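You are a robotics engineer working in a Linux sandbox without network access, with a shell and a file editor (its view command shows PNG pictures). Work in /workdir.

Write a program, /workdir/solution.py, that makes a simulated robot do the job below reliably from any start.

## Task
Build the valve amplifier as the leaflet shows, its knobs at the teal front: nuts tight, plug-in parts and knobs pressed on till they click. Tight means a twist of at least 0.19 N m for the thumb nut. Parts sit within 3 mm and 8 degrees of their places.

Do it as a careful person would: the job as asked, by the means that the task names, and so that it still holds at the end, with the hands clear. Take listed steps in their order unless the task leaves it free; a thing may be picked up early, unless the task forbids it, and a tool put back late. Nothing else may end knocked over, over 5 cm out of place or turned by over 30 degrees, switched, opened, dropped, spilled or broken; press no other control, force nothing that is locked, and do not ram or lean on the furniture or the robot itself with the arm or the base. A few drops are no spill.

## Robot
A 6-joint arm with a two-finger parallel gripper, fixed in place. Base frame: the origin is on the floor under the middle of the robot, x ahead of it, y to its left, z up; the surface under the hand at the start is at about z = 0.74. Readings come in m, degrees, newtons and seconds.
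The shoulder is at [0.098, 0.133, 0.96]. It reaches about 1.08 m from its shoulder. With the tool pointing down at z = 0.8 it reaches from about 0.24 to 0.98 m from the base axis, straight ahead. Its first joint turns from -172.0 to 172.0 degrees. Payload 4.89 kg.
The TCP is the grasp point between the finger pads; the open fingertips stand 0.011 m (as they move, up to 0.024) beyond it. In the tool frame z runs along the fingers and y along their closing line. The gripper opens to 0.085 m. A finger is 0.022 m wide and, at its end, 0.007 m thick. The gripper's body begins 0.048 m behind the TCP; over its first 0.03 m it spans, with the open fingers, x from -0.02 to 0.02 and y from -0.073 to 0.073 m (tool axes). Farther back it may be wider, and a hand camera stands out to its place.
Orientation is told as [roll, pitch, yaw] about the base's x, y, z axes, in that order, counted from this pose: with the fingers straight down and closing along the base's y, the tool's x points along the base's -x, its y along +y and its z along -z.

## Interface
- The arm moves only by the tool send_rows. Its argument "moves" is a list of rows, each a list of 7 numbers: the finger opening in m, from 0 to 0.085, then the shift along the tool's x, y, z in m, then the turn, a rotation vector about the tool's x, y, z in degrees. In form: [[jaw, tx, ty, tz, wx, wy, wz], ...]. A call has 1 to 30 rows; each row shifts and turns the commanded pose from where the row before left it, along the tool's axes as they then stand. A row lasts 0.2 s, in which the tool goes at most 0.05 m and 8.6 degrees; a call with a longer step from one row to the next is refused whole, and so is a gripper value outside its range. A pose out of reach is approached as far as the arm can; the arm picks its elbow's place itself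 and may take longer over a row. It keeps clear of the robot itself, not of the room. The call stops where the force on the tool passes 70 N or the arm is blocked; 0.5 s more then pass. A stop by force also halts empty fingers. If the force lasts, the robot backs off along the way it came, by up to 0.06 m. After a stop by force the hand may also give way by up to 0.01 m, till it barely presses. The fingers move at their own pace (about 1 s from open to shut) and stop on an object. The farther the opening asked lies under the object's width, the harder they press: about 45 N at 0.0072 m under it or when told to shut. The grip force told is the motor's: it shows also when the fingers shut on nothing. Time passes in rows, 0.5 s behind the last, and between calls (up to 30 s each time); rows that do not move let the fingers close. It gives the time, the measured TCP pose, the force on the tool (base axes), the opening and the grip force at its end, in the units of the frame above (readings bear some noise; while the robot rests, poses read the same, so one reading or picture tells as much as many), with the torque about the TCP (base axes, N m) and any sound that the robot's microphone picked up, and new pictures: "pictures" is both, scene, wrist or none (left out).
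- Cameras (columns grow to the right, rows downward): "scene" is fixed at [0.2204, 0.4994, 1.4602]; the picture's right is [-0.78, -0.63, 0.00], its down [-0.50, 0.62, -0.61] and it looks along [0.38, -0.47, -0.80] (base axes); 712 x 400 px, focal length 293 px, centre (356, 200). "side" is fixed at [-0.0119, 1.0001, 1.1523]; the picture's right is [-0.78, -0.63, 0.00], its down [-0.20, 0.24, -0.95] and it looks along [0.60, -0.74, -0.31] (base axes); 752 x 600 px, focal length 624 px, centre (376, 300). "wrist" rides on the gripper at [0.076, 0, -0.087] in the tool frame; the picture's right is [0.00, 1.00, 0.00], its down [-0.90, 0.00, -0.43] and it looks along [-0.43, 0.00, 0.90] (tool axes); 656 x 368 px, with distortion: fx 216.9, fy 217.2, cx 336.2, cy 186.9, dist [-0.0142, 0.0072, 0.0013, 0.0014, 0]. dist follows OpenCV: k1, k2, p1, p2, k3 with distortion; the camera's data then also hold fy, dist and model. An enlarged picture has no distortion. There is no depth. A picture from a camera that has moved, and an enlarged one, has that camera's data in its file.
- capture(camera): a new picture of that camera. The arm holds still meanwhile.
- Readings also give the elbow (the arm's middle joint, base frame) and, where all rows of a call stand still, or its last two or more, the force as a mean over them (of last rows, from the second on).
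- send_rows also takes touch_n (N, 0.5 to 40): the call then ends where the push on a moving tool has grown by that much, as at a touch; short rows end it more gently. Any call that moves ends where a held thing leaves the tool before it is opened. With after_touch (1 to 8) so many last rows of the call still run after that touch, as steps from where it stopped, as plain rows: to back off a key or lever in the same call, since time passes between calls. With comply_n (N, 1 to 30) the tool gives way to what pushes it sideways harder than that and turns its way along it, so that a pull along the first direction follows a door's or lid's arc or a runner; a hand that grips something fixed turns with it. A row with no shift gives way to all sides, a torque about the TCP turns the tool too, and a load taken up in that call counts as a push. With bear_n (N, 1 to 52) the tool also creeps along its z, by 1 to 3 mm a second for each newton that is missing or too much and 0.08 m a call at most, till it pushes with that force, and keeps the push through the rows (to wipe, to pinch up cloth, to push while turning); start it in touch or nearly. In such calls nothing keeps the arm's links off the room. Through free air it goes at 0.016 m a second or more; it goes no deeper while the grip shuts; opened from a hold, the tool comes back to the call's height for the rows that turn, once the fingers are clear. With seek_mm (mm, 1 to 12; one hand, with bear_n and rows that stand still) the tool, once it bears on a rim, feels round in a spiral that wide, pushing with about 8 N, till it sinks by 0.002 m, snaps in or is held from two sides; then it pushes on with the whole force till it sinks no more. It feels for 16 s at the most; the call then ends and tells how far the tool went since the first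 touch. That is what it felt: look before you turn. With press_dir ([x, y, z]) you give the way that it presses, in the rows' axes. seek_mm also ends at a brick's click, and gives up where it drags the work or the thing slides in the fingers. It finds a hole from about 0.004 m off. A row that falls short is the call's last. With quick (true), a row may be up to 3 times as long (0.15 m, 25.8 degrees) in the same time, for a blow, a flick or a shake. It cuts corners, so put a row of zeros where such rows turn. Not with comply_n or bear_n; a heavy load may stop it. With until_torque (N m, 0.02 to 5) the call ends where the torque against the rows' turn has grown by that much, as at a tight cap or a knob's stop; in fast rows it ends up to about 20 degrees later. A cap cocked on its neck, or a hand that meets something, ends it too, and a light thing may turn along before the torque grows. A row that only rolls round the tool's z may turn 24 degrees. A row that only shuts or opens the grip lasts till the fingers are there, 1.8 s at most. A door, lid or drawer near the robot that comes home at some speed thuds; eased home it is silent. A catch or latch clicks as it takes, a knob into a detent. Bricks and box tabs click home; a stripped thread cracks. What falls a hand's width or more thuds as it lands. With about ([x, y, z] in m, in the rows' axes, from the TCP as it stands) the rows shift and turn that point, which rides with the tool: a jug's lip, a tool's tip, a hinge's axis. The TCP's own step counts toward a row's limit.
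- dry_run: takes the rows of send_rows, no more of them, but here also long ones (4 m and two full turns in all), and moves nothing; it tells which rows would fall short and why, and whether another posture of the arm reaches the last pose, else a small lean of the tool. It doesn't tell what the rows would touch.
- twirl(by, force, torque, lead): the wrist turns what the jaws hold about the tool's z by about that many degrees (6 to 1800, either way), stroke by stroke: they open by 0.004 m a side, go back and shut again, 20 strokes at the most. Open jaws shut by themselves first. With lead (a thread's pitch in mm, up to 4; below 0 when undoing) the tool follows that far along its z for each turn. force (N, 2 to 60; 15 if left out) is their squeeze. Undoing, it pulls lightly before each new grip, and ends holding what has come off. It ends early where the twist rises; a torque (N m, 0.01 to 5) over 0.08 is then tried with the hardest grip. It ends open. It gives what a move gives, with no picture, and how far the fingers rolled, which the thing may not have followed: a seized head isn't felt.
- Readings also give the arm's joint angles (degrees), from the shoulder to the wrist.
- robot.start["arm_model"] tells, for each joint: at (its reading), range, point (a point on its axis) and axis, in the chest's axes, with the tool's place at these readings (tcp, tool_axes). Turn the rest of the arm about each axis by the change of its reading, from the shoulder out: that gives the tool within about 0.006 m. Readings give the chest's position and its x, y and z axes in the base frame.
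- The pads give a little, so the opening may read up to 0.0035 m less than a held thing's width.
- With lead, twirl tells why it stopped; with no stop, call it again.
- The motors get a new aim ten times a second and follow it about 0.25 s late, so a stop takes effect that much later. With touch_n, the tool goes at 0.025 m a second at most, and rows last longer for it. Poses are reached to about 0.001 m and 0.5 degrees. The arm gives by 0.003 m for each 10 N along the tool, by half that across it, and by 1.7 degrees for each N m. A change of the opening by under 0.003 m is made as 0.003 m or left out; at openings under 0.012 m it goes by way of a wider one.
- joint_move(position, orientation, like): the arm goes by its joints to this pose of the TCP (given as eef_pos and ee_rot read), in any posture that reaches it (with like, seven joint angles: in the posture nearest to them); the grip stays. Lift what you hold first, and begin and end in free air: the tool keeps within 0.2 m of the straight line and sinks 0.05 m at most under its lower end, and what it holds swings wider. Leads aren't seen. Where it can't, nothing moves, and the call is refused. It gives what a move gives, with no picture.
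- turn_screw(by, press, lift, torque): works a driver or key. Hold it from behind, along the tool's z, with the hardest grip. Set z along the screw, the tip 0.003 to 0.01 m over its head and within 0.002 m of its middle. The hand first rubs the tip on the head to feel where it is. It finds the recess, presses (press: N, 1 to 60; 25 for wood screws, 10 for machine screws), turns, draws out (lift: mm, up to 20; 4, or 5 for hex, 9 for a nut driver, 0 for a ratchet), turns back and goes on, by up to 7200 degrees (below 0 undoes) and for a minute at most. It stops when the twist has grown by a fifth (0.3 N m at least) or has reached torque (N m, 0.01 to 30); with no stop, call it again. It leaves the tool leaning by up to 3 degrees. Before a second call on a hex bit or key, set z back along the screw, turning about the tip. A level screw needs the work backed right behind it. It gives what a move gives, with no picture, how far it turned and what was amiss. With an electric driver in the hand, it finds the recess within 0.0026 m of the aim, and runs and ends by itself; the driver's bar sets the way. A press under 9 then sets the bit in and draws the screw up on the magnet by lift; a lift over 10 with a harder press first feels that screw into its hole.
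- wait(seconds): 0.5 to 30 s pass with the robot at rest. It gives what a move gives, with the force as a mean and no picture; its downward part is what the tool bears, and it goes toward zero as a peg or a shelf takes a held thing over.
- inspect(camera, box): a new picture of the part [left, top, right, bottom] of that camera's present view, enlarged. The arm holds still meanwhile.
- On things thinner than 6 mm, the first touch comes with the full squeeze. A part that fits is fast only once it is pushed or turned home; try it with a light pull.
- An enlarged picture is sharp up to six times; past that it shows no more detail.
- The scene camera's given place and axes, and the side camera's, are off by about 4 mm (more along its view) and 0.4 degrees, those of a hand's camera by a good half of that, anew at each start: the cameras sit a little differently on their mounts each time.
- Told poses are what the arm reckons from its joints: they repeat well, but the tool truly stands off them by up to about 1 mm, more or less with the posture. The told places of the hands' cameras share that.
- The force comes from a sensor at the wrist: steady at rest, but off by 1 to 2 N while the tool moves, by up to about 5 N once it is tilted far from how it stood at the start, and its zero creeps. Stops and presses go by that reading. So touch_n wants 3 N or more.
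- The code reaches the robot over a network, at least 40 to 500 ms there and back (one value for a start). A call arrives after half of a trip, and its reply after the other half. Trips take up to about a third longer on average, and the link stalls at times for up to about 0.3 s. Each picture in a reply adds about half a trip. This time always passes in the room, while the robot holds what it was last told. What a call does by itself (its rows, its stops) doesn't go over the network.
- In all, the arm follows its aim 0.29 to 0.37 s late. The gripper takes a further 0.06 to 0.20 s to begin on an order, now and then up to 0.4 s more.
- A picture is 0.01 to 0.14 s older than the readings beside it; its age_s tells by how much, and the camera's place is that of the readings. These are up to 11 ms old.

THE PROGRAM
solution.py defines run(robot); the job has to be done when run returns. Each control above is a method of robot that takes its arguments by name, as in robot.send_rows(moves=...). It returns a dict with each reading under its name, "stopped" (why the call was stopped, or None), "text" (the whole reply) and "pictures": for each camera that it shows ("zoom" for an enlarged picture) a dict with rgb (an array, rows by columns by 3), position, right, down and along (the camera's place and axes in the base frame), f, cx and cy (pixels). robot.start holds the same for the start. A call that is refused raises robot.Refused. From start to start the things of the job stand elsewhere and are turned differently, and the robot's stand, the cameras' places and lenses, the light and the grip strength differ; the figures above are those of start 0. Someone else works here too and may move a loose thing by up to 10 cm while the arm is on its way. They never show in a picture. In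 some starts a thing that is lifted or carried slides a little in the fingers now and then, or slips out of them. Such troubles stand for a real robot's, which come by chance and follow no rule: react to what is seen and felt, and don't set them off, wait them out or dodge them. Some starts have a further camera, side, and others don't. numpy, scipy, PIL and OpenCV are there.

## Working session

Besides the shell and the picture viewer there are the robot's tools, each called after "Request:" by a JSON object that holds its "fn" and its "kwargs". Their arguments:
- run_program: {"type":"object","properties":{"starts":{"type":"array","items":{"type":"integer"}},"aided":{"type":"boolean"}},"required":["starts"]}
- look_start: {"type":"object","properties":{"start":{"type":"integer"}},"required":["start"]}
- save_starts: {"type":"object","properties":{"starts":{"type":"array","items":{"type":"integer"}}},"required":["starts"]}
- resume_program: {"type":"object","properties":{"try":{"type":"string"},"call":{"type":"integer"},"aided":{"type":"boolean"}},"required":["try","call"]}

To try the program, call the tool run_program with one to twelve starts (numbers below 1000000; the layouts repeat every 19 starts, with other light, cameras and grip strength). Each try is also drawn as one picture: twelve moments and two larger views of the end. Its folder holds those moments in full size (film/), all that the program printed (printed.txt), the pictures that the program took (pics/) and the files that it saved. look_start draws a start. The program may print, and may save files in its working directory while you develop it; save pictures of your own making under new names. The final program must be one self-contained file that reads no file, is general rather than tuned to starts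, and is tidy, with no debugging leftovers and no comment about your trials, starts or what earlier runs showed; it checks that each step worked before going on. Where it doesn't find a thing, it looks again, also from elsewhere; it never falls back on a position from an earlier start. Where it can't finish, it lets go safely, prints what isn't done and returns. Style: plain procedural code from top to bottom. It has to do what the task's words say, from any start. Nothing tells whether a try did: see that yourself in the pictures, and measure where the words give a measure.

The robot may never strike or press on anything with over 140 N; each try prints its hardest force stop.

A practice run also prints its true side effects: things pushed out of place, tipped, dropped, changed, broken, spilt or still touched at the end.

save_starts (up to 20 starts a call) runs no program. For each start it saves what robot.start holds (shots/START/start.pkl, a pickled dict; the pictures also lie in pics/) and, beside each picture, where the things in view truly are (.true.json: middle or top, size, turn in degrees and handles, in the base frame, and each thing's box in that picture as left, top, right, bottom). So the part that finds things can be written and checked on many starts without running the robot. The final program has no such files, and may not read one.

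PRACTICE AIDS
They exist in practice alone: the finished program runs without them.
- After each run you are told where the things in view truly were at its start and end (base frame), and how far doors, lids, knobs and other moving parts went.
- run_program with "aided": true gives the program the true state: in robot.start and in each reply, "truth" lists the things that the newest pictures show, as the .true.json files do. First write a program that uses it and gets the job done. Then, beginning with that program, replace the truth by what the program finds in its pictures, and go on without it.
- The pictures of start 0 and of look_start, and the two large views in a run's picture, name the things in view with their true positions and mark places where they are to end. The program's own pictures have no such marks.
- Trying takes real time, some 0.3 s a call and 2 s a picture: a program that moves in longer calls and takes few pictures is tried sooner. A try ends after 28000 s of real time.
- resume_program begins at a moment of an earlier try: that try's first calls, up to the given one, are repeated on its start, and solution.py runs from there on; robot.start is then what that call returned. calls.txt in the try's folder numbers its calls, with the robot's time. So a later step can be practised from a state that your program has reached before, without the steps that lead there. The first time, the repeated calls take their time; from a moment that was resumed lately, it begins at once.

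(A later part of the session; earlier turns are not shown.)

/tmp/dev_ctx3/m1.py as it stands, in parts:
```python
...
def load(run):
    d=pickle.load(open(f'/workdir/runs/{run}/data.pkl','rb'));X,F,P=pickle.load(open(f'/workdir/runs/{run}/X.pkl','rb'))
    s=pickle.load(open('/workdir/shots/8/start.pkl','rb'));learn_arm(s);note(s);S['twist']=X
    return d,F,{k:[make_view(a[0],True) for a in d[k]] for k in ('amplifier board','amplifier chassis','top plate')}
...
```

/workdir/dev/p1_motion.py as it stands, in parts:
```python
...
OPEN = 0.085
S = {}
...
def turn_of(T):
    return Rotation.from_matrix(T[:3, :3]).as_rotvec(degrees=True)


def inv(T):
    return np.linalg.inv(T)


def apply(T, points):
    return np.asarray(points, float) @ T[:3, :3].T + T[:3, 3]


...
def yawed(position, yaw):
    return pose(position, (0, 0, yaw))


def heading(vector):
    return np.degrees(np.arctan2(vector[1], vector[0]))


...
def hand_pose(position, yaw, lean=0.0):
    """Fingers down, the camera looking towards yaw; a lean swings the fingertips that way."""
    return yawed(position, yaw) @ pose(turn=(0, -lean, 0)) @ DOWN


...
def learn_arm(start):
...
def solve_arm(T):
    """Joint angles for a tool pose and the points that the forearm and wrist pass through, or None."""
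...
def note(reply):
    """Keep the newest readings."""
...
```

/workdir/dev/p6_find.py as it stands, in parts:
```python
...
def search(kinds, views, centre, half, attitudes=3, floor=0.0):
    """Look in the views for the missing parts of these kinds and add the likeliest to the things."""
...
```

```bash
cd /workdir; cat dev/p6_find.py dev/p3_fit.py
```

```text
# ---------------------------------------------------------------- colours

# Ranges of hue (degrees), saturation and brightness (the table's is 1).
COLOURS = {
    'table': (192, 218, 0.22, 0.5, 0.35, 9), 'tape': (42, 70, 0.13, 0.4, 0.9, 9), 'green': (85, 165, 0.1, 1, 0.1, 9),
    'teal': (160, 188, 0.4, 1, 0.15, 9), 'navy': (208, 240, 0.5, 1, 0.15, 9), 'yellow': (38, 65, 0.4, 1, 0.2, 9),
    'orange': (10, 35, 0.5, 1, 0.3, 9), 'wood': (22, 42, 0.25, 0.6, 0.4, 9), 'red': (330, 370, 0.25, 1, 0.05, 9),
    'dark': (0, 360, 0, 1, 0, 0.42), 'grey': (0, 360, 0, 0.2, 0.2, 9), 'bright': (0, 360, 0, 1, 1.15, 9),
}
PAINT = {
    'chassis': 'grey', 'board': 'green', 'plate': 'dark', 'holder': 'wood grey', 'capacitor': 'yellow dark',
    'transformer': 'navy grey', 'regulator': 'red dark', 'relay': 'orange', 'sleeve': 'grey dark',
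    'nut': 'yellow bright dark', 'knob': 'grey dark', 'valve': 'grey dark', 'hem': 'grey tape',
}
# A colour that the part must show, and where: this tells its ends or its front and back apart.
MARKS = {kind: (colour, np.array(prisms)) for kind, (colour, prisms) in {
    'chassis': ('teal', [box(0, -63.4, 10.6, 10.6, 180, 0.4), box(0, -64.8, 4, 8, 180, 0.4)]),
    'board': ('navy', [box(x, y, 9.6, 9.6, 12, 12) for x, y in SHAFTS]),
    'plate': ('teal', [box(0, -59, 0, 0, 180, 0.5)]),
    'holder': ('wood', [box(0, 0, 21.6, 21.6, 20, 26)]),
    'capacitor': ('dark', [rod(0, 0, 20, 20, 22.2)]),
    'transformer': ('grey', [box(0, 0, 28.5, 28.5, 30, 19)]),
    'regulator': ('red', [box(0, 0, 13, 26, 15.9, 29.9), box(0, 0, 20, 29.1, 3, 29.9)]),
}.items()}


def table_colour(rgb):
    """The median of a picture's table-blue pixels, or None if it shows few."""
    red, green, blue = rgb[::3, ::3].reshape(-1, 3).T + 3.0
    table = (blue > 1.28 * red) & (blue < 2.3 * red) & (blue > 1.04 * green) & (green > 1.12 * red)
    return np.median(np.c_[red, green, blue][table], 0) if table.mean() > 0.04 else None


def coloured(view, names):
    """Which pixels have one of the named colours. The table serves as the colour chart."""
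    if 'hsv' not in view:
        table = table_colour(view['rgb'])
        S['tint'] = S['tint'] if table is None else table
        view['hsv'] = cv2.cvtColor(np.float32((view['smooth'] ** 2 - 7) * (0.638, 0.844, 1) / S['tint']), cv2.COLOR_RGB2HSV)
    hue, saturation, value = np.moveaxis(view['hsv'], 2, 0)
    for name in set(names.split()) - set(view):
        h0, h1, s0, s1, v0, v1 = COLOURS[name]
        view[name] = ((hue - h0) % 360 <= h1 - h0) & (saturation >= s0) & (saturation <= s1) & (value >= v0) & (value < v1)
    return np.float32(np.any([view[name] for name in names.split()], 0))


def share_of(names, points, views, others=()):
    """The share of the points that show these colours, where they are in sight."""
    shown = []
    for view in views:
        seen = points[in_sight(view, points, others)]
        shown += list(sample(coloured(view, names), project(view, seen)[0])) if len(seen) else []
    return np.sum(shown) / (len(shown) + 5)


def mark_seen(kind, T, views):
    """How much of a part's mark shows where this pose puts it."""
    colour, prisms = MARKS[kind]
    return share_of(colour, apply(T, edges(prisms, MM)[0]), views, [(SHAPE[kind] - np.array([0, 0, 0, -1, 1, 1, 1]) * 0.8 * MM, T)])


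# ---------------------------------------------------------------- finding things

CELL = 2 * MM


def unhidden(view, others):
    """Which pixels show neither the hand nor one of the others."""
    rows, columns = view['rgb'].shape[:2]
    if 'open' not in view:
        pixels = np.mgrid[4:columns - 3:8, 4:rows - 3:8].T
        free = in_sight(view, locate(view, pixels, S['table']).reshape(-1, 3), border=0).reshape(pixels.shape[:2])
        view['open'] = cv2.resize(cv2.erode(np.float32(free), None), (columns, rows), interpolation=cv2.INTER_NEAREST)
    mask = view['open'].copy()
    for shape, T in others:
        pixels, depth = project(view, apply(T, outline(shape.tobytes())[0]))
        if (depth > 0.03).any():
            hull = cv2.convexHull(np.int32(pixels[depth > 0.03]))
            cv2.polylines(cv2.fillConvexPoly(mask, hull, 0), [hull], True, 0, 7)
    return mask


def from_above(views, names, corner, cells, height, others=()):
    """Maps of a level plane: the share of the views that show these colours there, and how many see it."""
    total, count = np.zeros((2, cells, cells), np.float32)
    plane = np.array([[0, CELL, corner[0]], [CELL, 0, corner[1]], [0, 0, height], [0, 0, 1]])
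    for view in views:
        mask = unhidden(view, others)
        lens = np.array([[view['f'], 0, view['centre'][0]], [0, view['f'], view['centre'][1]], [0, 0, 1]])
        warp = lambda image: cv2.warpPerspective(image, lens @ (inv(camera_of(view)) @ plane)[:3], (cells, cells),
                                                 flags=cv2.WARP_INVERSE_MAP | cv2.INTER_LINEAR)
        total += warp(coloured(view, names) * mask)
        count += warp(mask)
    return total / np.maximum(count, 0.5), count


def resting(kind, turn):
    """A part's pose when it rests on the origin, turned so."""
    T = pose(turn=turn)
    points = apply(T, outline(SOLID[kind].tobytes())[0])
    return at(T, -np.r_[(points.min(0) + points.max(0))[:2] / 2, points[:, 2].min()])


def candidates(kind, turn, views, centre, half, floor, most):
    """Poses in which a part's colours and outline match the views, each with a score."""
    rest = resting(kind, turn)
    body = SOLID[kind][:1]
    top = apply(rest, outline(body.tobytes())[0])[:, 2].max()
    level = top / 2 + 2 * MM if kind in ROUND and not abs(rest[2, 2]) > 0.9 else top - 0.5 * MM
    corner, cells = np.asarray(centre[:2]) - half, int(2 * half / CELL)
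    own, count = from_above(views, PAINT[kind], corner, cells, floor + level)
    bare = from_above(views, 'table' if kind == 'hem' else 'table tape', corner, cells, floor + level)[0]
    reach = int(outline(body.tobytes())[2] / CELL) + 6
    grid = np.mgrid[-reach:reach + 1, -reach:reach + 1].reshape(2, -1).T * CELL
    yaws = [0] if kind in ROUND and abs(rest[2, 2]) > 0.9 else range(0, 180, 5 if reach > 25 else 15)
    scores = []
    for yaw in yaws:
        points = apply(inv(yawed((0, 0, 0), yaw) @ rest), np.c_[grid, np.full(len(grid), level)])
        outside = distance(body, points).reshape(2 * reach + 1, -1)
        mean = lambda image, mask: cv2.filter2D(image, -1, np.float32(mask / mask.sum()), borderType=cv2.BORDER_CONSTANT)
        inner, ring = outside < 0, (outside > 2 * MM) & (outside < 8 * MM)
        scores.append(mean(own, inner) + mean(0.5 * (bare - own), ring) - 0.5)
    best = np.max(scores, 0)
    peaks = np.argwhere((best == ndimage.maximum_filter(best, 9)) & (best > 0.2))
    peaks = sorted(peaks, key=lambda p: -best[tuple(p)])[:most]
    return [(best[i, j], yawed((*(corner + CELL * np.array([i, j])), floor), yaws[np.argmax([s[i, j] for s in scores])]) @ rest)
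            for i, j in peaks]


def middle_of(kind, T):
    return apply(T, outline(SOLID[kind].tobytes())[1])


def flips(kind, T):
    """The poses that have about the same outline."""
    rim, middle, _ = outline(SOLID[kind][:1].tobytes())
    turns = ([(0, 0, 180)] if kind in BIG else [(90, 0, 0), (180, 0, 0), (270, 0, 0)] if kind in BLOCKS
             else [(180, 0, 0)] if kind == 'capacitor' else [])
    poses = [T @ pose(middle) @ pose(turn=turn) @ pose(-middle) for turn in turns]
    return [T] + [raised(U, 0 if kind in BIG else apply(T, rim)[:, 2].min() - apply(U, rim)[:, 2].min()) for U in poses]


def settle(kind, T, views, reach=4 * MM, others=(), either_way=True, close=False):
    """Fit a resting part to the views. Gives the pose and a score."""
    level = kind not in ('board', 'plate') and lowest(SOLID[kind], T) < 2 * MM and np.abs(T[2, :3]).max() > 0.9995
    slack = (reach / MM, reach / MM, 0, 0, 0, 8) if level else (reach / MM, reach / MM, 4, 3, 3, 5)
    results = []
    for start in flips(kind, T) if either_way else [T]:
        fits = [fit(SHAPE[kind], start, views, slack, reach, others)]
        if close and kind not in BIG:
            fits.append(fit(SHAPE[kind], slide_onto_edges(SHAPE[kind], start, views, 6 * MM, others), views, slack, MM, others))
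        fitted, score = max(fits, key=lambda result: result[1])
        results.append((score + (0.4 * mark_seen(kind, fitted, views) if kind in MARKS else 0), fitted, score))
    return max(results, key=lambda result: result[0])[1:]


def showing(views, point, most=3):
    """The views that show a point best."""
    good = [view for view in views if in_sight(view, point[None], border=20)[0]]
    return sorted(good, key=lambda view: np.linalg.norm(camera_of(view)[:3, 3] - point) / view['f'])[:most]


def overlaps(kind, T, others):
    points = np.vstack([middle_of(kind, T), (apply(T, outline(SOLID[kind][:1].tobytes())[0][::7]) + middle_of(kind, T)) / 2])
    return any(distance(shape, apply(inv(U), points)).min() < 0 for shape, U in others)


def missing(kind):
    return COUNT[kind] - sum(thing['kind'] == kind for thing in S['things'])


def likely_poses(kind, turns, views, centre, half, floor, others):
    """Where the views may show a part of this kind: merits and poses."""
    found = []
    for turn in turns:
        for match, T in candidates(kind, turn, views, centre, half, S['table'] + floor, COUNT[kind] + 6):
            near = showing(views, middle_of(kind, T))
            if near and not overlaps(kind, T, others):
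                T, score = settle(kind, T, near, 6 * MM if kind in BIG else 4 * MM)
                doubts = sum(old['kind'] == kind and np.abs(np.abs(old['T'][2, :3]) - np.abs(T[2, :3])).max() < 0.3
                             and np.linalg.norm(middle_of(kind, old['T']) - middle_of(kind, T)) < 10 * MM for old in S['refuted'])
                found.append((score + 0.6 * match - 0.3 * np.linalg.norm((T[:3, 3] - centre)[:2]) - 0.15 * doubts, kind, T))
    return sorted(found, key=lambda item: -item[0])


def search(kinds, views, centre, half, attitudes=3, floor=0.0):
    """Look in the views for the missing parts of these kinds and add the likeliest to the things."""
    bodies = lambda: [(SOLID[thing['kind']], thing['T']) for thing in S['things']]
    found = [item for kind in filter(missing, kinds) for item in likely_poses(
        kind, ATTITUDES[kind][:attitudes], views, centre, half, floor + (12 * MM if kind in ('board', 'plate') else 0), bodies())]
    for merit, kind, T in sorted(found, key=lambda item: -item[0]):
        if missing(kind) > 0 and merit > 0.75 and not overlaps(kind, T, bodies()):
            S['things'].append({'kind': kind, 'T': T, 'seat': None, 'known': False})
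            log('found', kind, merit, T)
            if kind == 'holder':
                find_valves(T, views)


def find_valves(holder, views):
    places = [holder @ pose((x * MM, 0, 5 * MM)) for x in (-27, 27)]
    scores = [fit(SHAPE['valve'], T, showing(views, T[:3, 3]), (1, 1, 0, 0, 0, 0), 2 * MM)[1] for T in places]
    for k in np.argsort(scores)[::-1][:missing('valve')]:
        S['things'].append({'kind': 'valve', 'T': places[k], 'seat': None, 'known': True})


def find_leaflet(views, centre):
    """The leaflet as an obstacle. It leans away from the parts and is found by its lower edge."""
    fits = []
    sheet = np.c_[np.mgrid[-0.2:0.2:0.02, 0.01:0.2:0.02].reshape(2, -1).T, np.zeros(200)]
    for match, T in candidates('hem', UPRIGHT, views, centre, 0.6, S['table'], 30):
        T = yawed(T[:3, 3], heading(T[:3, 0]) + (180 if apply(inv(T), centre)[1] > 0 else 0)) @ pose((0, -9 * MM, 0), (60, 0, 0))
        paper, table, ink = (share_of(names, apply(T, sheet), views) for names in ('grey tape', 'table', 'green'))
        if paper - 3 * table > 0.3 and ink > 0.02:
            T, score = fit(SHAPE['leaflet'], T, showing(views, T[:3, 3], 4), (15, 15, 0, 0, 0, 2), 12 * MM)
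            fits.append((match + score + paper - 3 * table - 2 * np.linalg.norm(T[:3, 3] - centre), T))
    return [(SOLID['leaflet'], T) for _, T in sorted(fits, key=lambda item: -item[0])[:1]]


def map_table(views, centre, half=0.6):
    """Note where the table is bare, and what else than the kit stands on it."""
    corner, cells = centre[:2] - half, int(2 * half / CELL)
    bare = from_above(views, 'table', corner, cells, S['table'])[0] > 0.3
    S['bare'] = corner, ndimage.distance_transform_edt(bare) * CELL
    share, count = from_above(views, 'table tape', corner, cells, S['table'] + 8 * MM, standing())
    blobs, number = ndimage.label(ndimage.binary_opening((share < 0.2) & (count > 0.5), iterations=2))
    for label, (rows, columns) in enumerate(ndimage.find_objects(blobs), 1):
        blob = blobs[rows, columns] == label
        if 120 * MM ** 2 < blob.sum() * CELL ** 2 < 0.012:
            height = 20 if ndimage.distance_transform_edt(np.pad(blob, 1)).max() * CELL < 14 * MM else 70
            strips = [box(2 * row + 2, run.start + run.stop - 1, 0, height, 6, 2 * (run.stop - run.start))
                      for row in range(0, len(blob), 3) for run, in ndimage.find_objects(ndimage.label(blob[row:row + 3].any(0))[0])]
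            S['clutter'].append((np.array(strips), pose((*(corner + CELL * np.array([rows.start, columns.start])), S['table']))))


# ---------------------------------------------------------------- fitting shapes to pictures

def camera_of(view):
    return view['told'] @ S['twist'] if view['on_hand'] else view['told']


def project(view, points):
    """Pixels and depths of points in the base frame."""
    local = apply(inv(camera_of(view)), points)
    depth = np.maximum(local[..., 2:], 1e-3)
    return local[..., :2] / depth * view['f'] + view['centre'], depth[..., 0]


def locate(view, pixels, height):
    """The points at this height that the pixels show."""
    camera = camera_of(view)
    flat = (np.asarray(pixels, float) - view['centre']) / view['f']
    ray = np.concatenate([flat, np.ones_like(flat[..., :1])], -1) @ camera[:3, :3].T
    return camera[:3, 3] + ray * (height - camera[2, 3]) / np.minimum(ray[..., 2:], -1e-3)


def sample(image, pixels):
    pixels = np.asarray(pixels, np.float32)
    grid = pixels if pixels.ndim == 3 else pixels[None]
    return cv2.remap(image, grid, None, cv2.INTER_LINEAR, borderMode=cv2.BORDER_REPLICATE).reshape(pixels.shape[:-1] + image.shape[2:])


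def in_sight(view, points, others=(), border=3):
    """Which points are inside the picture and hidden neither by the hand nor by the other things."""
    pixels, depth = project(view, points)
    seen = (depth > 0.02) & np.all((pixels > border) & (pixels < np.array(view['rgb'].shape[1::-1]) - 1 - border), 1)
    eye = camera_of(view)[:3, 3]
    for shape, T in [(hand_shape(view['opening'])[:10], view['tool']), *others]:
        seen[seen] = ~hidden(shape, apply(inv(T), points[seen]), apply(inv(T), eye), 0.6 * MM)
    return seen


def visible_edges(shape, T, view, others=(), pixels_apart=5):
    eye = apply(inv(T), camera_of(view)[:3, 3])
    points, ways = edges(shape, pixels_apart * np.linalg.norm(eye) / view['f'], eye)
    keep = ~hidden(shape, points, eye) & in_sight(view, apply(T, points), others)
    return points[keep], ways[keep]


def normals(view, points, ways):
    """The directions in the picture that cross edges at these points."""
    return unit(project(view, points + 1e-4 * ways)[0] - project(view, points)[0] + 1e-9)[:, ::-1] * (1, -1)


def find_edges(view, points, ways, reach):
    """For each edge point the nearest clear edge of the picture: its normal, offset and strength."""
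    pixels, normal = project(view, points)[0], normals(view, points, ways)
    along = normal[:, ::-1] * (-1, 1)
    steps = np.arange(-np.ceil(2 * reach) - 2, np.ceil(2 * reach) + 2.1, 0.5)
    line = pixels[:, None] + steps[:, None] * normal[:, None]
    profile = sum(sample(view['smooth'], line + k * along[:, None]) for k in (-2, 0, 2)) / 3
    slope = np.linalg.norm(profile[:, 2:] - profile[:, :-2], axis=2)
    before, here, after = slope[:, :-2], slope[:, 1:-1], slope[:, 2:]
    strength = np.where((here >= before) & (here > after), here ** 2 / (here ** 2 + (2.5 * view['grain']) ** 2), 0)
    offset = steps[2:-2] + 0.25 * (before - after) / np.minimum(before - 2 * here + after, -1e-6)
    best = (np.arange(len(points)), (strength * here ** 0.25 * np.exp(-0.5 * (steps[2:-2] / reach) ** 2)).argmax(1))
    return normal, np.where(strength[best] > 0, offset[best], 99), strength[best]


def slide_onto_edges(shape, T, views, reach, others):
    """From a grid of level shifts and turns, the pose in which a shape's edges best meet those of the pictures."""
    steps = np.linspace(-reach, reach, 2 * int(reach / (0.5 * MM)) + 1)
    shifts = np.array(list(itertools.product(steps, steps, [0])))
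    middle = pose(apply(T, outline(shape.tobytes())[1]))
    turned = [middle @ yawed((0, 0, 0), yaw) @ inv(middle) @ T for yaw in np.linspace(-9, 9, 7)]
    merit = np.tile(-0.03 * np.linalg.norm(shifts, axis=1) / reach, (len(turned), 1))
    for view in views:
        points, ways = visible_edges(shape, T, view, others)
        points, ways = points[::len(points) // 150 + 1], ways[::len(points) // 150 + 1]
        for row, U in zip(merit, turned if len(points) else []):
            pixels, depth = project(view, apply(U, points) + shifts[:, None])
            across = normals(view, apply(U, points), ways @ U[:3, :3].T) * max(1, 0.35 * MM * view['f'] / depth.mean())
            contrast = ((sample(view['smooth'], pixels + across) - sample(view['smooth'], pixels - across)) ** 2).sum(2)
            row += (contrast / (contrast + (8 * view['grain']) ** 2)).mean(1)
    turn, shift = np.unravel_index(merit.argmax(), merit.shape)
    return pose(shifts[shift]) @ turned[turn]


def fit(shape, T, views, slack, reach=3 * MM, others=(), pivot=None, calibrate=False):
    """Move a shape till its edges lie on those of the pictures. Gives the pose and the share of edges found.

    slack tells how far it may go along (mm) and about (degrees) the axes of the pivot, which else is level and
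    lies in its middle. With calibrate, the hand camera's place on its mount is corrected too.
    """
    pivot = inv(T) @ (pose(apply(T, outline(shape.tobytes())[1])) if pivot is None else pivot)
    prior = np.diag((np.r_[slack, np.zeros(6)] + 1e-4) ** -2.0)
    if calibrate:
        prior[6:, 6:] = S['certainty']
    scale = np.tile(np.repeat([MM, np.pi / 180], 3), 2)
    moved, score = np.zeros(12), 0.0
    for shrink in (1, 1, 0.7, 0.5, 0.35, 0.25, 0.15, 0.1, 0, 0, 0):
        if shrink in (1, 0.25):
            seen = [visible_edges(shape, T, view, others) for view in views]
        lhs, rhs, found = prior.copy(), -prior @ moved, []
        for view, (points, ways) in zip(views, seen):
            if len(points) < 8:
                continue
            local_from_shape = inv(camera_of(view)) @ T
            local = apply(local_from_shape, points)
            width = max(1.0, shrink * reach * view['f'] / np.median(local[:, 2]))
            normal, offset, strength = find_edges(view, apply(T, points), ways @ T[:3, :3].T, width)
            push = np.c_[normal, -(normal * local[:, :2]).sum(1) / local[:, 2]] * view['f'] / local[:, 2:]
            own = push @ (local_from_shape @ pivot)[:3, :3]
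            jacobian = np.c_[own, np.cross(apply(inv(pivot), points), own), -push, -np.cross(local, push)] * scale
            weight = strength * np.maximum(0, 1 - (offset / (2 * width)) ** 2) ** 2 / (4 * width ** 2)
            lhs += jacobian.T @ (jacobian * weight[:, None])
            rhs += jacobian.T @ (weight * offset)
            found.append(strength * (np.abs(offset) < 1.3))
        if not found:
            return T, 0.0
        step = np.linalg.solve(lhs, rhs)
        moved += step
        T = T @ pivot @ pose(step[:3] * MM, step[3:6]) @ inv(pivot)
        if calibrate:
            S['twist'] = S['twist'] @ pose(step[6:9] * MM, step[9:])
        score = np.concatenate(found).mean()
    if calibrate:
        S['certainty'] = np.linalg.inv(np.linalg.inv(lhs)[6:, 6:])
    return T, score


def make_view(picture, on_hand):
    """A picture without distortion, with what fitting needs."""
    rgb = picture['rgb']
    if 'dist' in picture:
        lens = lambda fy: np.array([[picture['f'], 0, picture['cx']], [0, fy, picture['cy']], [0, 0, 1]])
        rgb = cv2.undistort(rgb, lens(picture['fy']), np.array(picture['dist']), None, lens(picture['f']))
    smooth = cv2.GaussianBlur(np.sqrt(rgb.astype(np.float32) + 10), (0, 0), 0.8)
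    told = told_camera(picture)
    return {'rgb': rgb, 'smooth': smooth, 'grain': np.median(np.linalg.norm(np.diff(smooth, axis=1), axis=2)) + 0.02,
            'f': picture['f'], 'centre': np.array([picture['cx'], picture['cy']]), 'told': told, 'on_hand': on_hand,
            'tool': told @ inv(S['mount']) if on_hand else S['tool'], 'opening': S['reply']['width']}
```

```bash
cd /workdir; cat dev/p2_shapes.py dev/build.py dev/rv.py dev/pp.py dev/offline.py
```

```text
# ---------------------------------------------------------------- shapes
# A shape is an array of upright prisms: round or not, x, y, bottom, top, half width, half depth.
# A prism without height is an outline drawn on a face.

def box(x, y, bottom, top, width, depth):
    return [0, x * MM, y * MM, bottom * MM, top * MM, width * MM / 2, depth * MM / 2]


def rod(x, y, bottom, top, diameter):
    return [1] + box(x, y, bottom, top, diameter, diameter)[1:]


def edges(shape, spacing, eye=None):
    """Points on the edges of a shape and their directions; a rod's sides are its contours from the eye."""
    points, ways = [], []
    for is_round, x, y, bottom, top, a, b in shape:
        if is_round:
            n = max(12, int(2 * np.pi * a / spacing))
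            angle = np.arange(n) * 2 * np.pi / n
            rim, way = a * np.c_[np.cos(angle), np.sin(angle)], np.c_[-np.sin(angle), np.cos(angle)]
            if eye is None:
                posts = rim[::max(1, n // 8)]
            else:
                angle = np.arctan2(eye[1] - y, eye[0] - x) + np.arccos(min(1, a / np.hypot(eye[0] - x, eye[1] - y))) * np.array([-1, 1])
                posts = a * np.c_[np.cos(angle), np.sin(angle)]
        else:
            posts = np.array([[-a, -b], [a, -b], [a, b], [-a, b]])
            sides = np.roll(posts, -1, 0) - posts
            counts = np.maximum(2, (np.abs(sides).max(1) / spacing).astype(int))
            rim = np.vstack([p + np.outer((np.arange(n) + 0.5) / n, s) for p, s, n in zip(posts, sides, counts)])
            way = np.repeat(unit(sides), counts, 0)
        for z in {bottom, top}:
            points.append(np.c_[rim + (x, y), np.full(len(rim), z)])
            ways.append(np.c_[way, np.zeros(len(rim))])
        levels = np.linspace(bottom, top, int((top - bottom) / spacing) + 2)
        levels = levels if eye is None else levels[1:-1]
        points.append(np.c_[np.tile(posts + (x, y), (len(levels), 1)), np.repeat(levels, len(posts))])
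        ways.append(np.tile(UP, (len(levels) * len(posts), 1)))
    return np.vstack(points), np.vstack(ways)


def distance(shape, points):
    """How far each point is outside the shape."""
    is_round, x, y, bottom, top, a, b = shape.T[:, :, None]
    u, v = np.abs(points[:, 0] - x), np.abs(points[:, 1] - y)
    u, v = np.where(is_round, np.hypot(u, v), u) - a, np.where(is_round, -1, v - b)
    w = np.maximum(bottom - points[:, 2], points[:, 2] - top)
    outside = np.sqrt(np.maximum(u, 0) ** 2 + np.maximum(v, 0) ** 2 + np.maximum(w, 0) ** 2)
    return (outside + np.minimum(np.maximum(np.maximum(u, v), w), 0)).min(0)


def hidden(shape, points, eye, margin=-0.2 * MM):
    """Which points the shape, grown by the margin, hides from the eye."""
    is_round, x, y, bottom, top, a, b = shape[shape[:, 4] - shape[:, 3] > -2 * margin].T[:, :, None]
    ray = eye - points + 1e-9
    u, v = points[:, 0] - x, points[:, 1] - y
    enter, leave = 0.0, 1.0
    for low, high, k in ((-a - u, a - u, 0), (-b - v, b - v, 1), (bottom - points[:, 2], top - points[:, 2], 2)):
        one, other = (low - margin) / ray[:, k], (high + margin) / ray[:, k]
        enter, leave = np.maximum(enter, np.minimum(one, other)), np.minimum(leave, np.maximum(one, other))
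    t = np.clip(-(u * ray[:, 0] + v * ray[:, 1]) / (ray[:, 0] ** 2 + ray[:, 1] ** 2), enter, leave)
    through = np.hypot(u + t * ray[:, 0], v + t * ray[:, 1]) < a + margin
    return ((enter < leave) & (through | (is_round == 0))).any(0)


def fingertip(opening):
    """How far the fingertips stand beyond the grasp point."""
    return np.sqrt(0.0575 ** 2 - (opening / 2 - 0.0055) ** 2) - 0.033


def hand_shape(opening):
    """The gripper in the tool frame, pads first."""
    tip, gap = fingertip(opening) / MM, opening / MM / 2
    fingers = [box(0, side * (gap + thick / 2), tip - start, tip - end, wide, thick)
               for wide, thick, start, end in ((22, 7, 38, 0), (15, 14, 38, 6), (22, 21, 38, 26), (28, 34, 58, 38))
               for side in (-1, 1)]
    return np.array(fingers + [box(0, 0, -60, -47, 36, 2 * min(gap + 46, 76)), box(0, 0, -95, -60, 40, 2 * min(gap + 56, 74)),
                               rod(0, 0, -175, -100, 84), box(-43, 0, -119, -81, 25, 35), box(81, 0, -115, -81, 35, 32),
                               box(50, 0, -126, -100, 30, 14)])
import sys,re
parts=['p1_motion','p2_shapes','p3_fit','p4_parts','p5_plan','p6_find','p7_job']
src=''.join(open(f'/workdir/dev/{p}.py').read() for p in parts)
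if 'final' in sys.argv:
    src=''.join(l for l in src.splitlines(True) if not re.match(r'\s*(log|snap|snap_face)\(',l))
else:
    src+=open('/workdir/dev/p0_debug.py').read()
    if len(sys.argv)>1: src+=open(sys.argv[1]).read()
open('/workdir/solution.py','w').write(src)
compile(src,'solution','exec')
print(len(src.splitlines()),'lines')
# dev: rebuild views from a run's pictures
import json,glob,pickle
exec(open('/workdir/dev/devlib.py').read())
exec(open('/workdir/dev/p7_job.py').read())
log=lambda *a:None
snap=lambda *a:None
snap_face=lambda *a:None
def load_state(run,call):
    fs=sorted(glob.glob(f'/workdir/runs/{run}/S_*.pkl'),key=lambda f:int(f.split('_')[-1][:-4]))
    fs=[f for f in fs if int(f.split('_')[-1][:-4])<=call] or fs[:1]
    S.update(pickle.load(open(fs[-1],'rb')))
def pic_of(run,call):
    calls=[int(l.split()[0]) for l in open(f'/workdir/runs/{run}/calls.txt') if 'inspect' in l]
    fs=sorted(glob.glob(f'/workdir/runs/{run}/pics/*_zoom.png'),key=lambda f:int(f.split('/')[-1].split('_')[0]))
    return fs[calls.index(call)]
def load_view(run,call,opening=0.085):
    f=pic_of(run,call)
    j=json.load(open(f[:-3]+'json'))
    j['rgb']=cv2.imread(f)[...,::-1].copy()
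    S['reply']={'width':opening}
    return make_view(j,True)
exec(open('/workdir/dev/rv.py').read())
import sys,os
fs=[]
for a in sys.argv[1:]:
    s,c=a.split(':'); r=os.path.basename(sorted(glob.glob(f'/workdir/runs/*_start{s}'))[-1])
    calls=[int(l.split()[0]) for l in open(f'/workdir/runs/{r}/calls.txt') if 'inspect' in l]
    c=[k for k in calls if k>=int(c)][0]
    im=np.clip(cv2.imread(pic_of(r,c))[::-1,::-1]*1.2,0,255).astype(np.uint8); im=cv2.resize(im,(500,280),interpolation=cv2.INTER_AREA)
    cv2.putText(im,f'{s}:{c}',(3,14),0,0.5,(0,255,255),1); fs.append(im)
while len(fs)%3: fs.append(fs[0]*0)
cv2.imwrite('/tmp/m.png',np.vstack([np.hstack(fs[k:k+3]) for k in range(0,len(fs),3)]))
import sys,glob,pickle,os,time
os.makedirs('/tmp/off',exist_ok=True);os.chdir('/tmp/off')
exec(open('/workdir/solution.py').read())
np.set_printoptions(precision=3,suppress=True,linewidth=200)
def log(*a): pass
def setup(n):
    d=pickle.load(open(glob.glob(f'/workdir/runs/01[12]_start{n}/data.pkl')[0],'rb'))
    class R: start=d['start']
    S.clear();S.update(robot=R, things=[], clutter=[], lost={}, refuted=[], held=None, jaw=OPEN, table=0.74, tint=np.array([85.0, 115.0, 140.0]),twist=np.eye(4), certainty=np.diag(np.repeat([2, 0.4], 3) ** -2.0), looks=1, surveys=0, studied=None,dice=np.random.default_rng(0),doubt=0)
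    learn_arm(d['start']);note(d['start']);return d
def do_survey(n):
    global move,take_tiles
    d=setup(n);m0=move;k=[0]
    def move(*a,**kw): k[0]+=1;return {'pictures':{'wrist':d['wide'][0]}}
    take_tiles=lambda places:[make_view(p,True) for p in d['tiles']]
    t=t1=time.time();survey();c=S['centre'];move=m0
    tc=np.mean([t['centre'] for t in d['truth'] if t['name'] in('amplifier board','top plate','amplifier chassis')],0)
    L=[T for s,T in S['clutter'] if s is SOLID['leaflet']]
    pl=[t for t in S['things'] if t['kind']=='plate'][0]
    print(n,'kit err',round(np.linalg.norm((c-tc)[:2])*1000),'looks',k[0],'things',len(S['things']),'leaf',[np.round(apply(inv(yawed(T[:3,3],heading(T[:3,0]))),pl['T'][:3,3])*1000) for T in L],'t',round(t1-t),round(time.time()-t1))
    print('   ',[(t['kind'][:3],squared_up(t['T']),round(min(np.linalg.norm(middle_of(t['kind'],t['T'])-u['centre']) for u in d['truth'])*1000,1)) for t in S['things'] if t['kind'] in BLOCKS])
    pickle.dump({k:S[k] for k in ('things','clutter','bare','twist','centre')},open(f'/tmp/sv{n}.pkl','wb'))
def do_plan(n,turn=0):
    setup(n);S.update(pickle.load(open(f'/tmp/sv{n}.pkl','rb')));S['aim']=hand_pose(S['centre']*(.7,.7,0)+(0,0,1.05),heading(S['centre']))
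    ch=loose('chassis');ch['seat']=np.eye(4);S['chassis']=ch['T'];out=[];t0=time.time();tr=0
    for t in S['things']:
        if t['kind'] in('relay','capacitor','regulator'): t['T']=yawed(middle_of(t['kind'],t['T']),turn)@pose(-middle_of(t['kind'],t['T']))@t['T'] if turn%180==0 or t['kind']=='relay' else t['T']
    for kind,*p in STEPS:
        seat=pose(np.array(p)*MM);s=kind[:3]
        for i in range(5):
            th=loose(kind)
            try: G,w,goal,direct=next_move(th,S['chassis']@seat)
            except Trouble as e: s+='!!'+str(e);break
            lean=np.degrees(np.arccos(np.clip(-(th['T']@G)[2,2],-1,1)));fr=room(th['T']@G,w+.014,standing(th))*1000;fg=room(goal@G,w+.004,standing(th))*1000
            if lean>5 or not direct or min(fr,fg)<3: s+=f"({lean:.0f},{fr:.0f},{fg:.0f})"
            t1=time.time()
            if route(S['aim'],raised(th['T']@G,.06)) is None: s+='?a'
            S.update(held=th,grip=inv(G),width=w)
            if route(raised(th['T']@G,.04),raised(goal@G,FITS[kind][0]*MM if direct else .025)) is None: s+='?b'
            tr+=time.time()-t1
            S['held']=None;th['T']=goal;S['aim']=S['tool']=raised(goal@G,.06)
            if direct: th['seat']=inv(S['chassis'])@goal;break
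        if len(s)>3: out.append(s)
    print(n,f't{time.time()-t0:.0f}/{tr:.0f}',' '.join(out),flush=True)
if __name__=='__main__':
    for n in range(int(sys.argv[2]),19,2):
        do_survey(n) if sys.argv[1]=='s' else do_plan(n,int(sys.argv[3]))
```

```bash
cd /workdir; for s in 39 42 48 49 52; do echo == $s; head -5 runs/022_start$s/log.txt | cut -c1-420; done; ls runs/022_start39 | head -20; ls shots | head -30
```

```text
== 39
     2 c1 kit 2.19 [0.60 -0.66 0.75]
     2 c2    ! send_rows {'out of reach, approached as far as the arm can': "row 14 (row 14: the arm would meet the robot's body; short by 0.032 m and 4.0 degrees)"}
    13 c2 trouble the arm fell short of its aim
    15 c4 kit 2.17 [0.60 -0.66 0.75]
    15 c5    ! send_rows {'out of reach, approached as far as the arm can': "row 6 (row 6: the arm would meet the robot's body; short by 0.04 m and 3.0 degrees)"}
== 42
     3 c1 kit 1.78 [0.51 0.59 0.75]
    17 c6    ! send_rows {'out of reach, approached as far as the arm can': "row 7 (row 7: the arm would meet the robot's body; short by 0.007 m and 1.0 degrees)"}
    20 c6 trouble the arm fell short of its aim
    20 c7    ! send_rows {'out of reach, approached as far as the arm can': "row 1 (row 1: the arm would meet the robot's body; short by 0.004 m and 0.0 degrees)"}
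    23 c8 kit 1.70 [0.51 0.59 0.75]
== 48
     2 c1 kit 1.41 [0.54 -0.77 0.75]
     2 c2    ! send_rows {'out of reach, approached as far as the arm can': "row 20 (row 20: the arm would meet the robot's body; short by 0.021 m and 3.0 degrees)"}
    14 c2 trouble the arm fell short of its aim
    16 c4 kit 1.64 [0.54 -0.77 0.75]
    16 c5    ! send_rows {'out of reach, approached as far as the arm can': "row 6 (row 6: the arm would meet the robot's body; short by 0.036 m and 3.0 degrees)"}
== 49
    13 c2 kit 1.56 [0.45 0.64 0.75]
    26 c7    ! send_rows {'out of reach, approached as far as the arm can': "row 7 (row 7: the arm would meet the robot's body; short by 0.044 m and 6.0 degrees)"}
    28 c7 trouble the arm fell short of its aim
    28 c8    ! send_rows {'out of reach, approached as far as the arm can': "row 1 (row 1: the arm would meet the robot's body; short by 0.005 m and 0.0 degrees)"}
    29 c8 trouble the arm fell short of its aim
== 52
     3 c1 kit 2.13 [0.60 -0.67 0.75]
     3 c2    ! send_rows {'out of reach, approached as far as the arm can': "row 11 (row 11: the arm would meet the robot's body; short by 0.033 m and 4.0 degrees)"}
    13 c2 trouble the arm fell short of its aim
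    16 c4 kit 2.01 [0.60 -0.67 0.75]
    16 c5    ! send_rows {'out of reach, approached as far as the arm can': "row 6 (row 6: the arm would meet the robot's body; short by 0.041 m and 3.0 degrees)"}
S_11.pkl
S_12.pkl
S_13.pkl
S_14.pkl
S_15.pkl
S_16.pkl
S_17.pkl
S_18.pkl
S_19.pkl
S_2.pkl
S_5.pkl
S_8.pkl
calls.txt
film
film.png
log.txt
pics
printed.txt
solution.py
0
1
10
11
12
13
14
15
16
17
18
2
3
4
5
6
7
8
9
```

```bash
cd /workdir; python3 - <<'E'
import pickle,glob,numpy as np
np.set_printoptions(precision=3,suppress=True)
for n in range(19):
    d=pickle.load(open(glob.glob(f'/workdir/runs/01[12]_start{n}/data.pkl')[0],'rb'))
    s=d['start']
    tr=np.array([t['centre'] for t in d['truth']])
    sh=np.array(s['arm_model']['point'][0])+s['chest position']
    b=np.degrees(np.arctan2(tr[:,1]-sh[1],tr[:,0]-sh[0])); r=np.hypot(tr[:,1]-sh[1],tr[:,0]-sh[0])
    print(n,sh,np.array(s['pictures']['scene']['position']),np.array(s['pictures']['side']['position']) if 'side' in s['pictures'] else None,'bear',round(b.min()),round(b.max()),'r',r.min().round(2),r.max().round(2), np.array(s['eef_pos']))
E
```

```text
0 [ 0.06 -0.    0.96] [0.22  0.499 1.46 ] [-0.012  1.     1.152] bear 5 53 r 0.4 0.94 [0.509 0.01  1.002]
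1 [0.06 0.   0.96] [0.4   0.649 1.461] [1.428 0.214 1.341] bear -75 -36 r 0.59 1.05 [ 0.224 -0.387  1.016]
2 [0.06 0.   0.96] [0.4   0.499 1.306] [ 0.302 -0.504  1.239] bear -2 46 r 0.47 0.84 [0.272 0.347 1.008]
3 [0.06 0.   0.96] [ 0.22  -0.649  1.301] [-0.017 -0.873  1.24 ] bear -48 3 r 0.32 0.9 [ 0.221 -0.385  0.987]
4 [0.06 0.   0.96] [ 0.22  -0.649  1.301] [-0.355  0.753  1.07 ] bear 14 81 r 0.41 0.84 [0.538 0.227 1.006]
5 [ 0.06 -0.    0.96] [0.051 0.649 1.301] [0.42  1.158 1.092] bear 0 59 r 0.48 0.88 [ 0.613 -0.036  1.058]
6 [0.06 0.   0.96] [0.221 0.5   1.46 ] [ 0.115 -0.252  1.134] bear 15 63 r 0.49 1.02 [0.539 0.134 1.05 ]
7 [ 0.06 -0.    0.96] [ 0.401 -0.499  1.3  ] [ 0.085 -0.759  1.294] bear 4 54 r 0.46 0.96 [0.37  0.269 1.046]
8 [ 0.06 -0.    0.96] [ 0.4   -0.499  1.301] [0.085 1.014 1.259] bear 1 59 r 0.44 0.85 [0.519 0.254 1.013]
9 [0.06 0.   0.96] [ 0.051 -0.649  1.462] [ 0.19  -0.265  1.264] bear 12 56 r 0.55 1.02 [0.306 0.454 1.027]
10 [0.06 0.   0.96] [ 0.4   -0.5    1.466] [ 1.242 -0.436  1.264] bear -80 -41 r 0.57 1.03 [ 0.175 -0.608  1.042]
11 [0.06 0.   0.96] [ 0.4   -0.649  1.466] [ 0.564 -0.336  1.119] bear 35 83 r 0.51 0.93 [0.524 0.292 1.035]
12 [0.06 0.   0.96] [0.051 0.649 1.46 ] [-0.138  1.289  1.38 ] bear 8 56 r 0.42 0.93 [0.505 0.32  1.039]
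13 [0.06 0.   0.96] [0.4   0.499 1.3  ] [ 1.309 -0.399  1.276] bear -81 -30 r 0.54 1.0 [ 0.316 -0.545  0.996]
14 [ 0.06 -0.    0.96] [ 0.051 -0.5    1.3  ] [ 1.311 -0.361  1.251] bear -76 -29 r 0.52 1.0 [ 0.406 -0.345  1.005]
15 [0.06 0.   0.96] [ 0.4   -0.499  1.301] [ 0.206 -0.201  1.218] bear 17 63 r 0.48 0.98 [0.389 0.352 1.02 ]
16 [0.06 0.   0.96] [ 0.22  -0.649  1.46 ] [-0.349  1.244  1.368] bear 6 67 r 0.32 0.93 [0.271 0.35  1.054]
17 [0.06 0.   0.96] [ 0.4   -0.649  1.466] [ 0.397 -0.426  1.278] bear 5 59 r 0.48 0.91 [0.432 0.346 1.083]
18 [0.06 0.   0.96] [ 0.051 -0.5    1.301] [-0.001  0.96   1.246] bear -2 49 r 0.47 0.97 [0.523 0.243 1.059]
```

```bash
cd /workdir; cp -r dev /tmp/dev_ctx4; cat > /tmp/probe.py <<'E'

def run(robot):
    import pickle
    S.clear(); S.update(robot=robot, jaw=OPEN, table=0.74, held=None, twist=np.eye(4))
    learn_arm(robot.start); note(robot.start)
    out=[]
    b0=heading(S['tool'][:3,3]-S['shoulder'])
    for z in (0.77,0.9,1.08):
      for r in (0.30,0.36,0.45,0.55,0.7,0.85):
        for lean in (-35,0,35):
          for sgn in (-1,1):
            poses=[hand_pose(apply(yawed((*S['shoulder'][:2],0),b),(r,0,z)),b,lean) for b in [b0]+list(sgn*np.arange(30,141,4))]
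            way=[S['aim']]+poses
            steps=[inv(A)@B for A,B in zip(way,poses)]
            rows=[[OPEN,*np.round(s[:3,3],6).tolist(),*np.round(turn_of(s),4).tolist()] for s in steps]
            try:
                rep=robot.dry_run(moves=rows[:30])
                out.append((z,r,lean,sgn,poses,rep['text']))
            except robot.Refused as e:
                out.append((z,r,lean,sgn,poses,'REF '+str(e)))
    pickle.dump(out,open('probe.pkl','wb'))
    print(out[20][-1][:1500])
E
python3 dev/build.py /tmp/probe.py
```

```text
1557 lines
```

Request:
{"fn": "run_program", "kwargs": {"starts": [39]}}

```text
start 39: the program ran to its end; ended at 7 s after 108 calls; force stops 0; side effects: none; picture: runs/023_start39/film.png
truly, at the start (base frame, m): amplifier chassis middle [0.552, -0.476, 0.776], turned 4.0 degrees; amplifier board middle [0.781, -0.766, 0.78], turned 170.0 degrees; top plate middle [0.481, -0.766, 0.764], turned -179.0 degrees; spacer sleeve middle [0.29, -0.851, 0.757], turned 4.0 degrees; spacer sleeve middle [0.607, -0.672, 0.757], turned 116.0 degrees; spacer sleeve middle [0.292, -0.666, 0.757], turned 150.0 degrees; spacer sleeve middle [0.459, -0.598, 0.757], turned 20.0 degrees; transformer middle [0.853, -0.615, 0.754], turned 137.0 degrees; speaker relay middle [0.492, -0.665, 0.75], turned 94.0 degrees; finned regulator middle [0.804, -0.538, 0.748], turned 137.0 degrees; can capacitor middle [0.529, -0.582, 0.751], turned -23.0 degrees; can capacitor middle [0.401, -0.485, 0.751], turned -129.0 degrees; radio valve middle [0.321, -0.793, 0.779], turned 150.0 degrees; radio valve middle [0.274, -0.765, 0.779], turned 150.0 degrees; control knob middle [0.594, -0.585, 0.748], turned 169.0 degrees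; control knob middle [0.695, -0.628, 0.748], turned 75.0 degrees
truly, at the end (base frame, m): amplifier chassis middle [0.552, -0.476, 0.776], turned 4.0 degrees; amplifier board middle [0.781, -0.766, 0.78], turned 170.0 degrees; top plate middle [0.481, -0.766, 0.764], turned -179.0 degrees; spacer sleeve middle [0.29, -0.851, 0.757], turned 4.0 degrees; spacer sleeve middle [0.607, -0.672, 0.757], turned 116.0 degrees; spacer sleeve middle [0.292, -0.666, 0.757], turned 150.0 degrees; spacer sleeve middle [0.459, -0.598, 0.757], turned 20.0 degrees; transformer middle [0.853, -0.615, 0.754], turned 137.0 degrees; speaker relay middle [0.492, -0.665, 0.75], turned 94.0 degrees; finned regulator middle [0.804, -0.538, 0.748], turned 137.0 degrees; can capacitor middle [0.529, -0.582, 0.751], turned -23.0 degrees; can capacitor middle [0.401, -0.485, 0.751], turned -129.0 degrees; radio valve middle [0.321, -0.793, 0.779], turned 150.0 degrees; radio valve middle [0.274, -0.765, 0.779], turned 150.0 degrees; control knob middle [0.594, -0.585, 0.748], turned 169.0 degrees; control knob middle [0.695, -0.628, 0.748], turned 75.0 degrees
would fall short: row 19, 20, 21, 22, 23, 24, 25, 26, 27, 28, 29 (row 19: the arm would meet the robot's body; short by 0.016 m and 2.0 degrees; no clear posture reaches the last pose from here)
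```

```bash
cd /workdir; cat > /tmp/an.py <<'E'
import pickle,re,glob
exec(open('/workdir/dev/devlib.py').read())
d=pickle.load(open(glob.glob(f'/workdir/runs/01[12]_start1/data.pkl')[0],'rb'))
learn_arm(d['start'])
out=pickle.load(open('/workdir/runs/023_start39/probe.pkl','rb'))
np.set_printoptions(precision=2,suppress=True,linewidth=200)
for z,r,lean,sgn,poses,text in out:
    m=re.search(r'\(row (\d+): ([^;]*);',text)
    if not m: print(z,r,lean,sgn,'ok' ,text[:30]); continue
    k=int(m.group(1))-1
    a=solve_arm(poses[k])
    if k<2:
        if a is not None: print(z,r,lean,sgn,'row',k,m.group(2),'BUT model ok',a[0].round())
        continue
    if a is None: continue
    q=np.radians(a[0]); out_=np.array([np.cos(q[0]),np.sin(q[0])])
    el=S['upper']*np.sin(q[1])
    print(z,r,lean,sgn,'bear',round(heading(poses[k][:3,3]-S['shoulder'])),m.group(2)[-14:],a[0].round(),'elbow r',round(el,2))
E
python3 /tmp/an.py
```

```text
0.77 0.3 -35 -1 bear -94 e robot's body [-112.   19.  131.  116.  100.  -15.] elbow r 0.14
0.77 0.3 -35 1 ok every row is in reach
0.77 0.36 -35 -1 bear -94 e robot's body [-110.   24.  121.  111.   99.  -13.] elbow r 0.18
0.77 0.36 -35 1 ok every row is in reach
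0.77 0.36 0 -1 bear -86 e robot's body [-108.   12.  146.  158.   90.  -22.] elbow r 0.09
0.77 0.36 0 1 ok every row is in reach
0.77 0.45 -35 -1 bear -102 e robot's body [-115.   33.  106.  104.   97.  -11.] elbow r 0.23
0.77 0.45 -35 1 ok every row is in reach
0.77 0.45 0 -1 bear -94 e robot's body [-111.   20.  132.  152.   90.  -17.] elbow r 0.15
0.77 0.45 0 1 ok every row is in reach
0.77 0.55 -35 -1 bear -110 e robot's body [-121.   43.   86.   95.   96.   -9.] elbow r 0.29
0.77 0.55 -35 1 bear 138 e robot's body [127.  43.  86.  95.  96.  -9.] elbow r 0.29
0.77 0.55 0 -1 bear -98 e robot's body [-112.   29.  116.  145.   90.  -14.] elbow r 0.21
0.77 0.55 0 1 ok every row is in reach
0.77 0.55 35 -1 bear -94 e robot's body [-113.   37.  136.  206.   79.  -16.] elbow r 0.25
0.77 0.55 35 1 ok every row is in reach
0.77 0.7 -35 -1 ok every row is in reach
0.77 0.7 -35 1 bear 134 e robot's body [125.  62.  47.  75.  95.  -8.] elbow r 0.38
0.77 0.7 0 -1 bear -110 e robot's body [-121.   43.   88.  131.   90.  -11.] elbow r 0.29
0.77 0.7 0 1 bear 138 e robot's body [127.  43.  88. 131.  90. -11.] elbow r 0.29
0.77 0.7 35 -1 bear -110 e robot's body [-124.   44.  111.  189.   82.  -11.] elbow r 0.29
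0.77 0.7 35 1 ok every row is in reach
0.77 0.85 0 -1 ok every row is in reach
0.77 0.85 0 1 bear 134 e robot's body [125.  62.  50. 112.  90.  -9.] elbow r 0.38
0.77 0.85 35 -1 ok every row is in reach
0.77 0.85 35 1 bear 138 e robot's body [127.  56.  82. 172.  84.  -9.] elbow r 0.35
0.9 0.3 -35 -1 bear -98 e robot's body [-116.    2.  124.   92.  100.  -15.] elbow r 0.02
0.9 0.3 -35 1 ok every row is in reach
0.9 0.3 0 -1 bear -86 e robot's body [-113.  -22.  145.  123.   90.  -27.] elbow r -0.16
0.9 0.3 0 1 bear 62 e robot's body [ 35. -22. 145. 123.  90. -27.] elbow r -0.16
0.9 0.36 -35 -1 bear -102 e robot's body [-118.   10.  115.   91.   99.  -13.] elbow r 0.08
0.9 0.36 -35 1 ok every row is in reach
0.9 0.36 0 -1 bear -86 e robot's body [-108.  -11.  138.  127.   90.  -22.] elbow r -0.08
0.9 0.36 0 1 bear 110 e robot's body [ 88. -11. 138. 127.  90. -22.] elbow r -0.08
0.9 0.45 -35 -1 bear -98 e robot's body [-111.   21.  100.   87.   97.  -11.] elbow r 0.15
0.9 0.45 -35 1 ok every row is in reach
0.9 0.45 0 -1 bear -98 e robot's body [-115.    3.  125.  128.   90.  -17.] elbow r 0.02
0.9 0.45 0 1 ok every row is in reach
0.9 0.55 -35 -1 bear -102 e robot's body [-113.   34.   80.   79.   96.   -9.] elbow r 0.24
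0.9 0.55 -35 1 bear 138 e robot's body [127.  34.  80.  79.  96.  -9.] elbow r 0.24
0.9 0.55 0 -1 bear -98 e robot's body [-112.   16.  110.  125.   90.  -14.] elbow r 0.11
0.9 0.55 0 1 ok every row is in reach
0.9 0.55 35 -1 bear -94 e robot's body [-113.   13.  135.  181.   79.  -16.] elbow r 0.1
0.9 0.55 35 1 ok every row is in reach
0.9 0.7 -35 -1 ok every row is in reach
0.9 0.7 -35 1 bear 134 e robot's body [125.  57.  39.  61.  95.  -8.] elbow r 0.36
0.9 0.7 0 -1 bear -102 e robot's body [-113.   34.   82.  116.   90.  -11.] elbow r 0.23
0.9 0.7 0 1 bear 138 e robot's body [127.  34.  82. 116.  90. -11.] elbow r 0.23
0.9 0.7 35 -1 bear -98 e robot's body [-112.   28.  110.  172.   82.  -11.] elbow r 0.2
0.9 0.7 35 1 ok every row is in reach
0.9 0.85 0 -1 ok every row is in reach
0.9 0.85 0 1 bear 134 e robot's body [125.  56.  43.  98.  90.  -9.] elbow r 0.35
0.9 0.85 35 -1 bear -110 e robot's body [-121.   44.   81.  159.   84.   -9.] elbow r 0.29
0.9 0.85 35 1 bear 138 e robot's body [127.  44.  81. 159.  84.  -9.] elbow r 0.29
1.08 0.3 -35 -1 bear -98 e robot's body [-116.   -7.  104.   63.  100.  -15.] elbow r -0.05
1.08 0.3 -35 1 bear 118 e robot's body [100.  -7. 104.  63. 100. -15.] elbow r -0.05
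1.08 0.3 0 -1 bear -86 e robot's body [-113.  -32.  122.   90.   90.  -27.] elbow r -0.22
1.08 0.3 0 1 bear 58 e robot's body [ 31. -32. 122.  90.  90. -27.] elbow r -0.22
1.08 0.36 -35 -1 bear -102 e robot's body [-118.    1.   96.   63.   99.  -13.] elbow r 0.01
1.08 0.36 -35 1 bear 134 e robot's body [118.   1.  96.  63.  99. -13.] elbow r 0.01
1.08 0.36 0 -1 bear -86 e robot's body [-108.  -22.  116.   95.   90.  -22.] elbow r -0.16
1.08 0.36 0 1 bear 58 e robot's body [ 36. -22. 116.  95.  90. -22.] elbow r -0.16
1.08 0.45 -35 -1 bear -102 e robot's body [-115.   14.   82.   61.   97.  -11.] elbow r 0.1
1.08 0.45 -35 1 ok every row is in reach
1.08 0.45 0 -1 bear -98 e robot's body [-115.   -8.  106.   99.   90.  -17.] elbow r -0.06
1.08 0.45 0 1 bear 114 e robot's body [ 97.  -8. 106.  99.  90. -17.] elbow r -0.06
1.08 0.45 35 -1 bear -86 e robot's body [-112.  -24.  133.  140.   76.  -21.] elbow r -0.18
1.08 0.45 35 1 bear 62 e robot's body [ 36. -24. 133. 140.  76. -21.] elbow r -0.18
1.08 0.55 -35 -1 bear -102 e robot's body [-113.   28.   62.   55.   96.   -9.] elbow r 0.2
1.08 0.55 -35 1 bear 138 e robot's body [127.  28.  62.  55.  96.  -9.] elbow r 0.2
1.08 0.55 0 -1 bear -102 e robot's body [-116.    6.   93.   99.   90.  -14.] elbow r 0.05
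1.08 0.55 0 1 bear 138 e robot's body [124.   6.  93.  99.  90. -14.] elbow r 0.05
1.08 0.55 35 -1 bear -90 e robot's body [-109.   -7.  121.  147.   79.  -16.] elbow r -0.05
1.08 0.55 35 1 bear 118 e robot's body [ 99.  -7. 121. 147.  79. -16.] elbow r -0.05
1.08 0.7 0 -1 bear -102 e robot's body [-113.   27.   65.   92.   90.  -11.] elbow r 0.2
1.08 0.7 0 1 bear 138 e robot's body [127.  27.  65.  92.  90. -11.] elbow r 0.2
1.08 0.7 35 -1 bear -102 e robot's body [-116.   14.   99.  147.   82.  -11.] elbow r 0.1
1.08 0.7 35 1 ok every row is in reach
1.08 0.85 35 -1 bear -106 e robot's body [-117.   34.   70.  138.   84.   -9.] elbow r 0.24
1.08 0.85 35 1 bear 138 e robot's body [127.  34.  70. 138.  84.  -9.] elbow r 0.24
```

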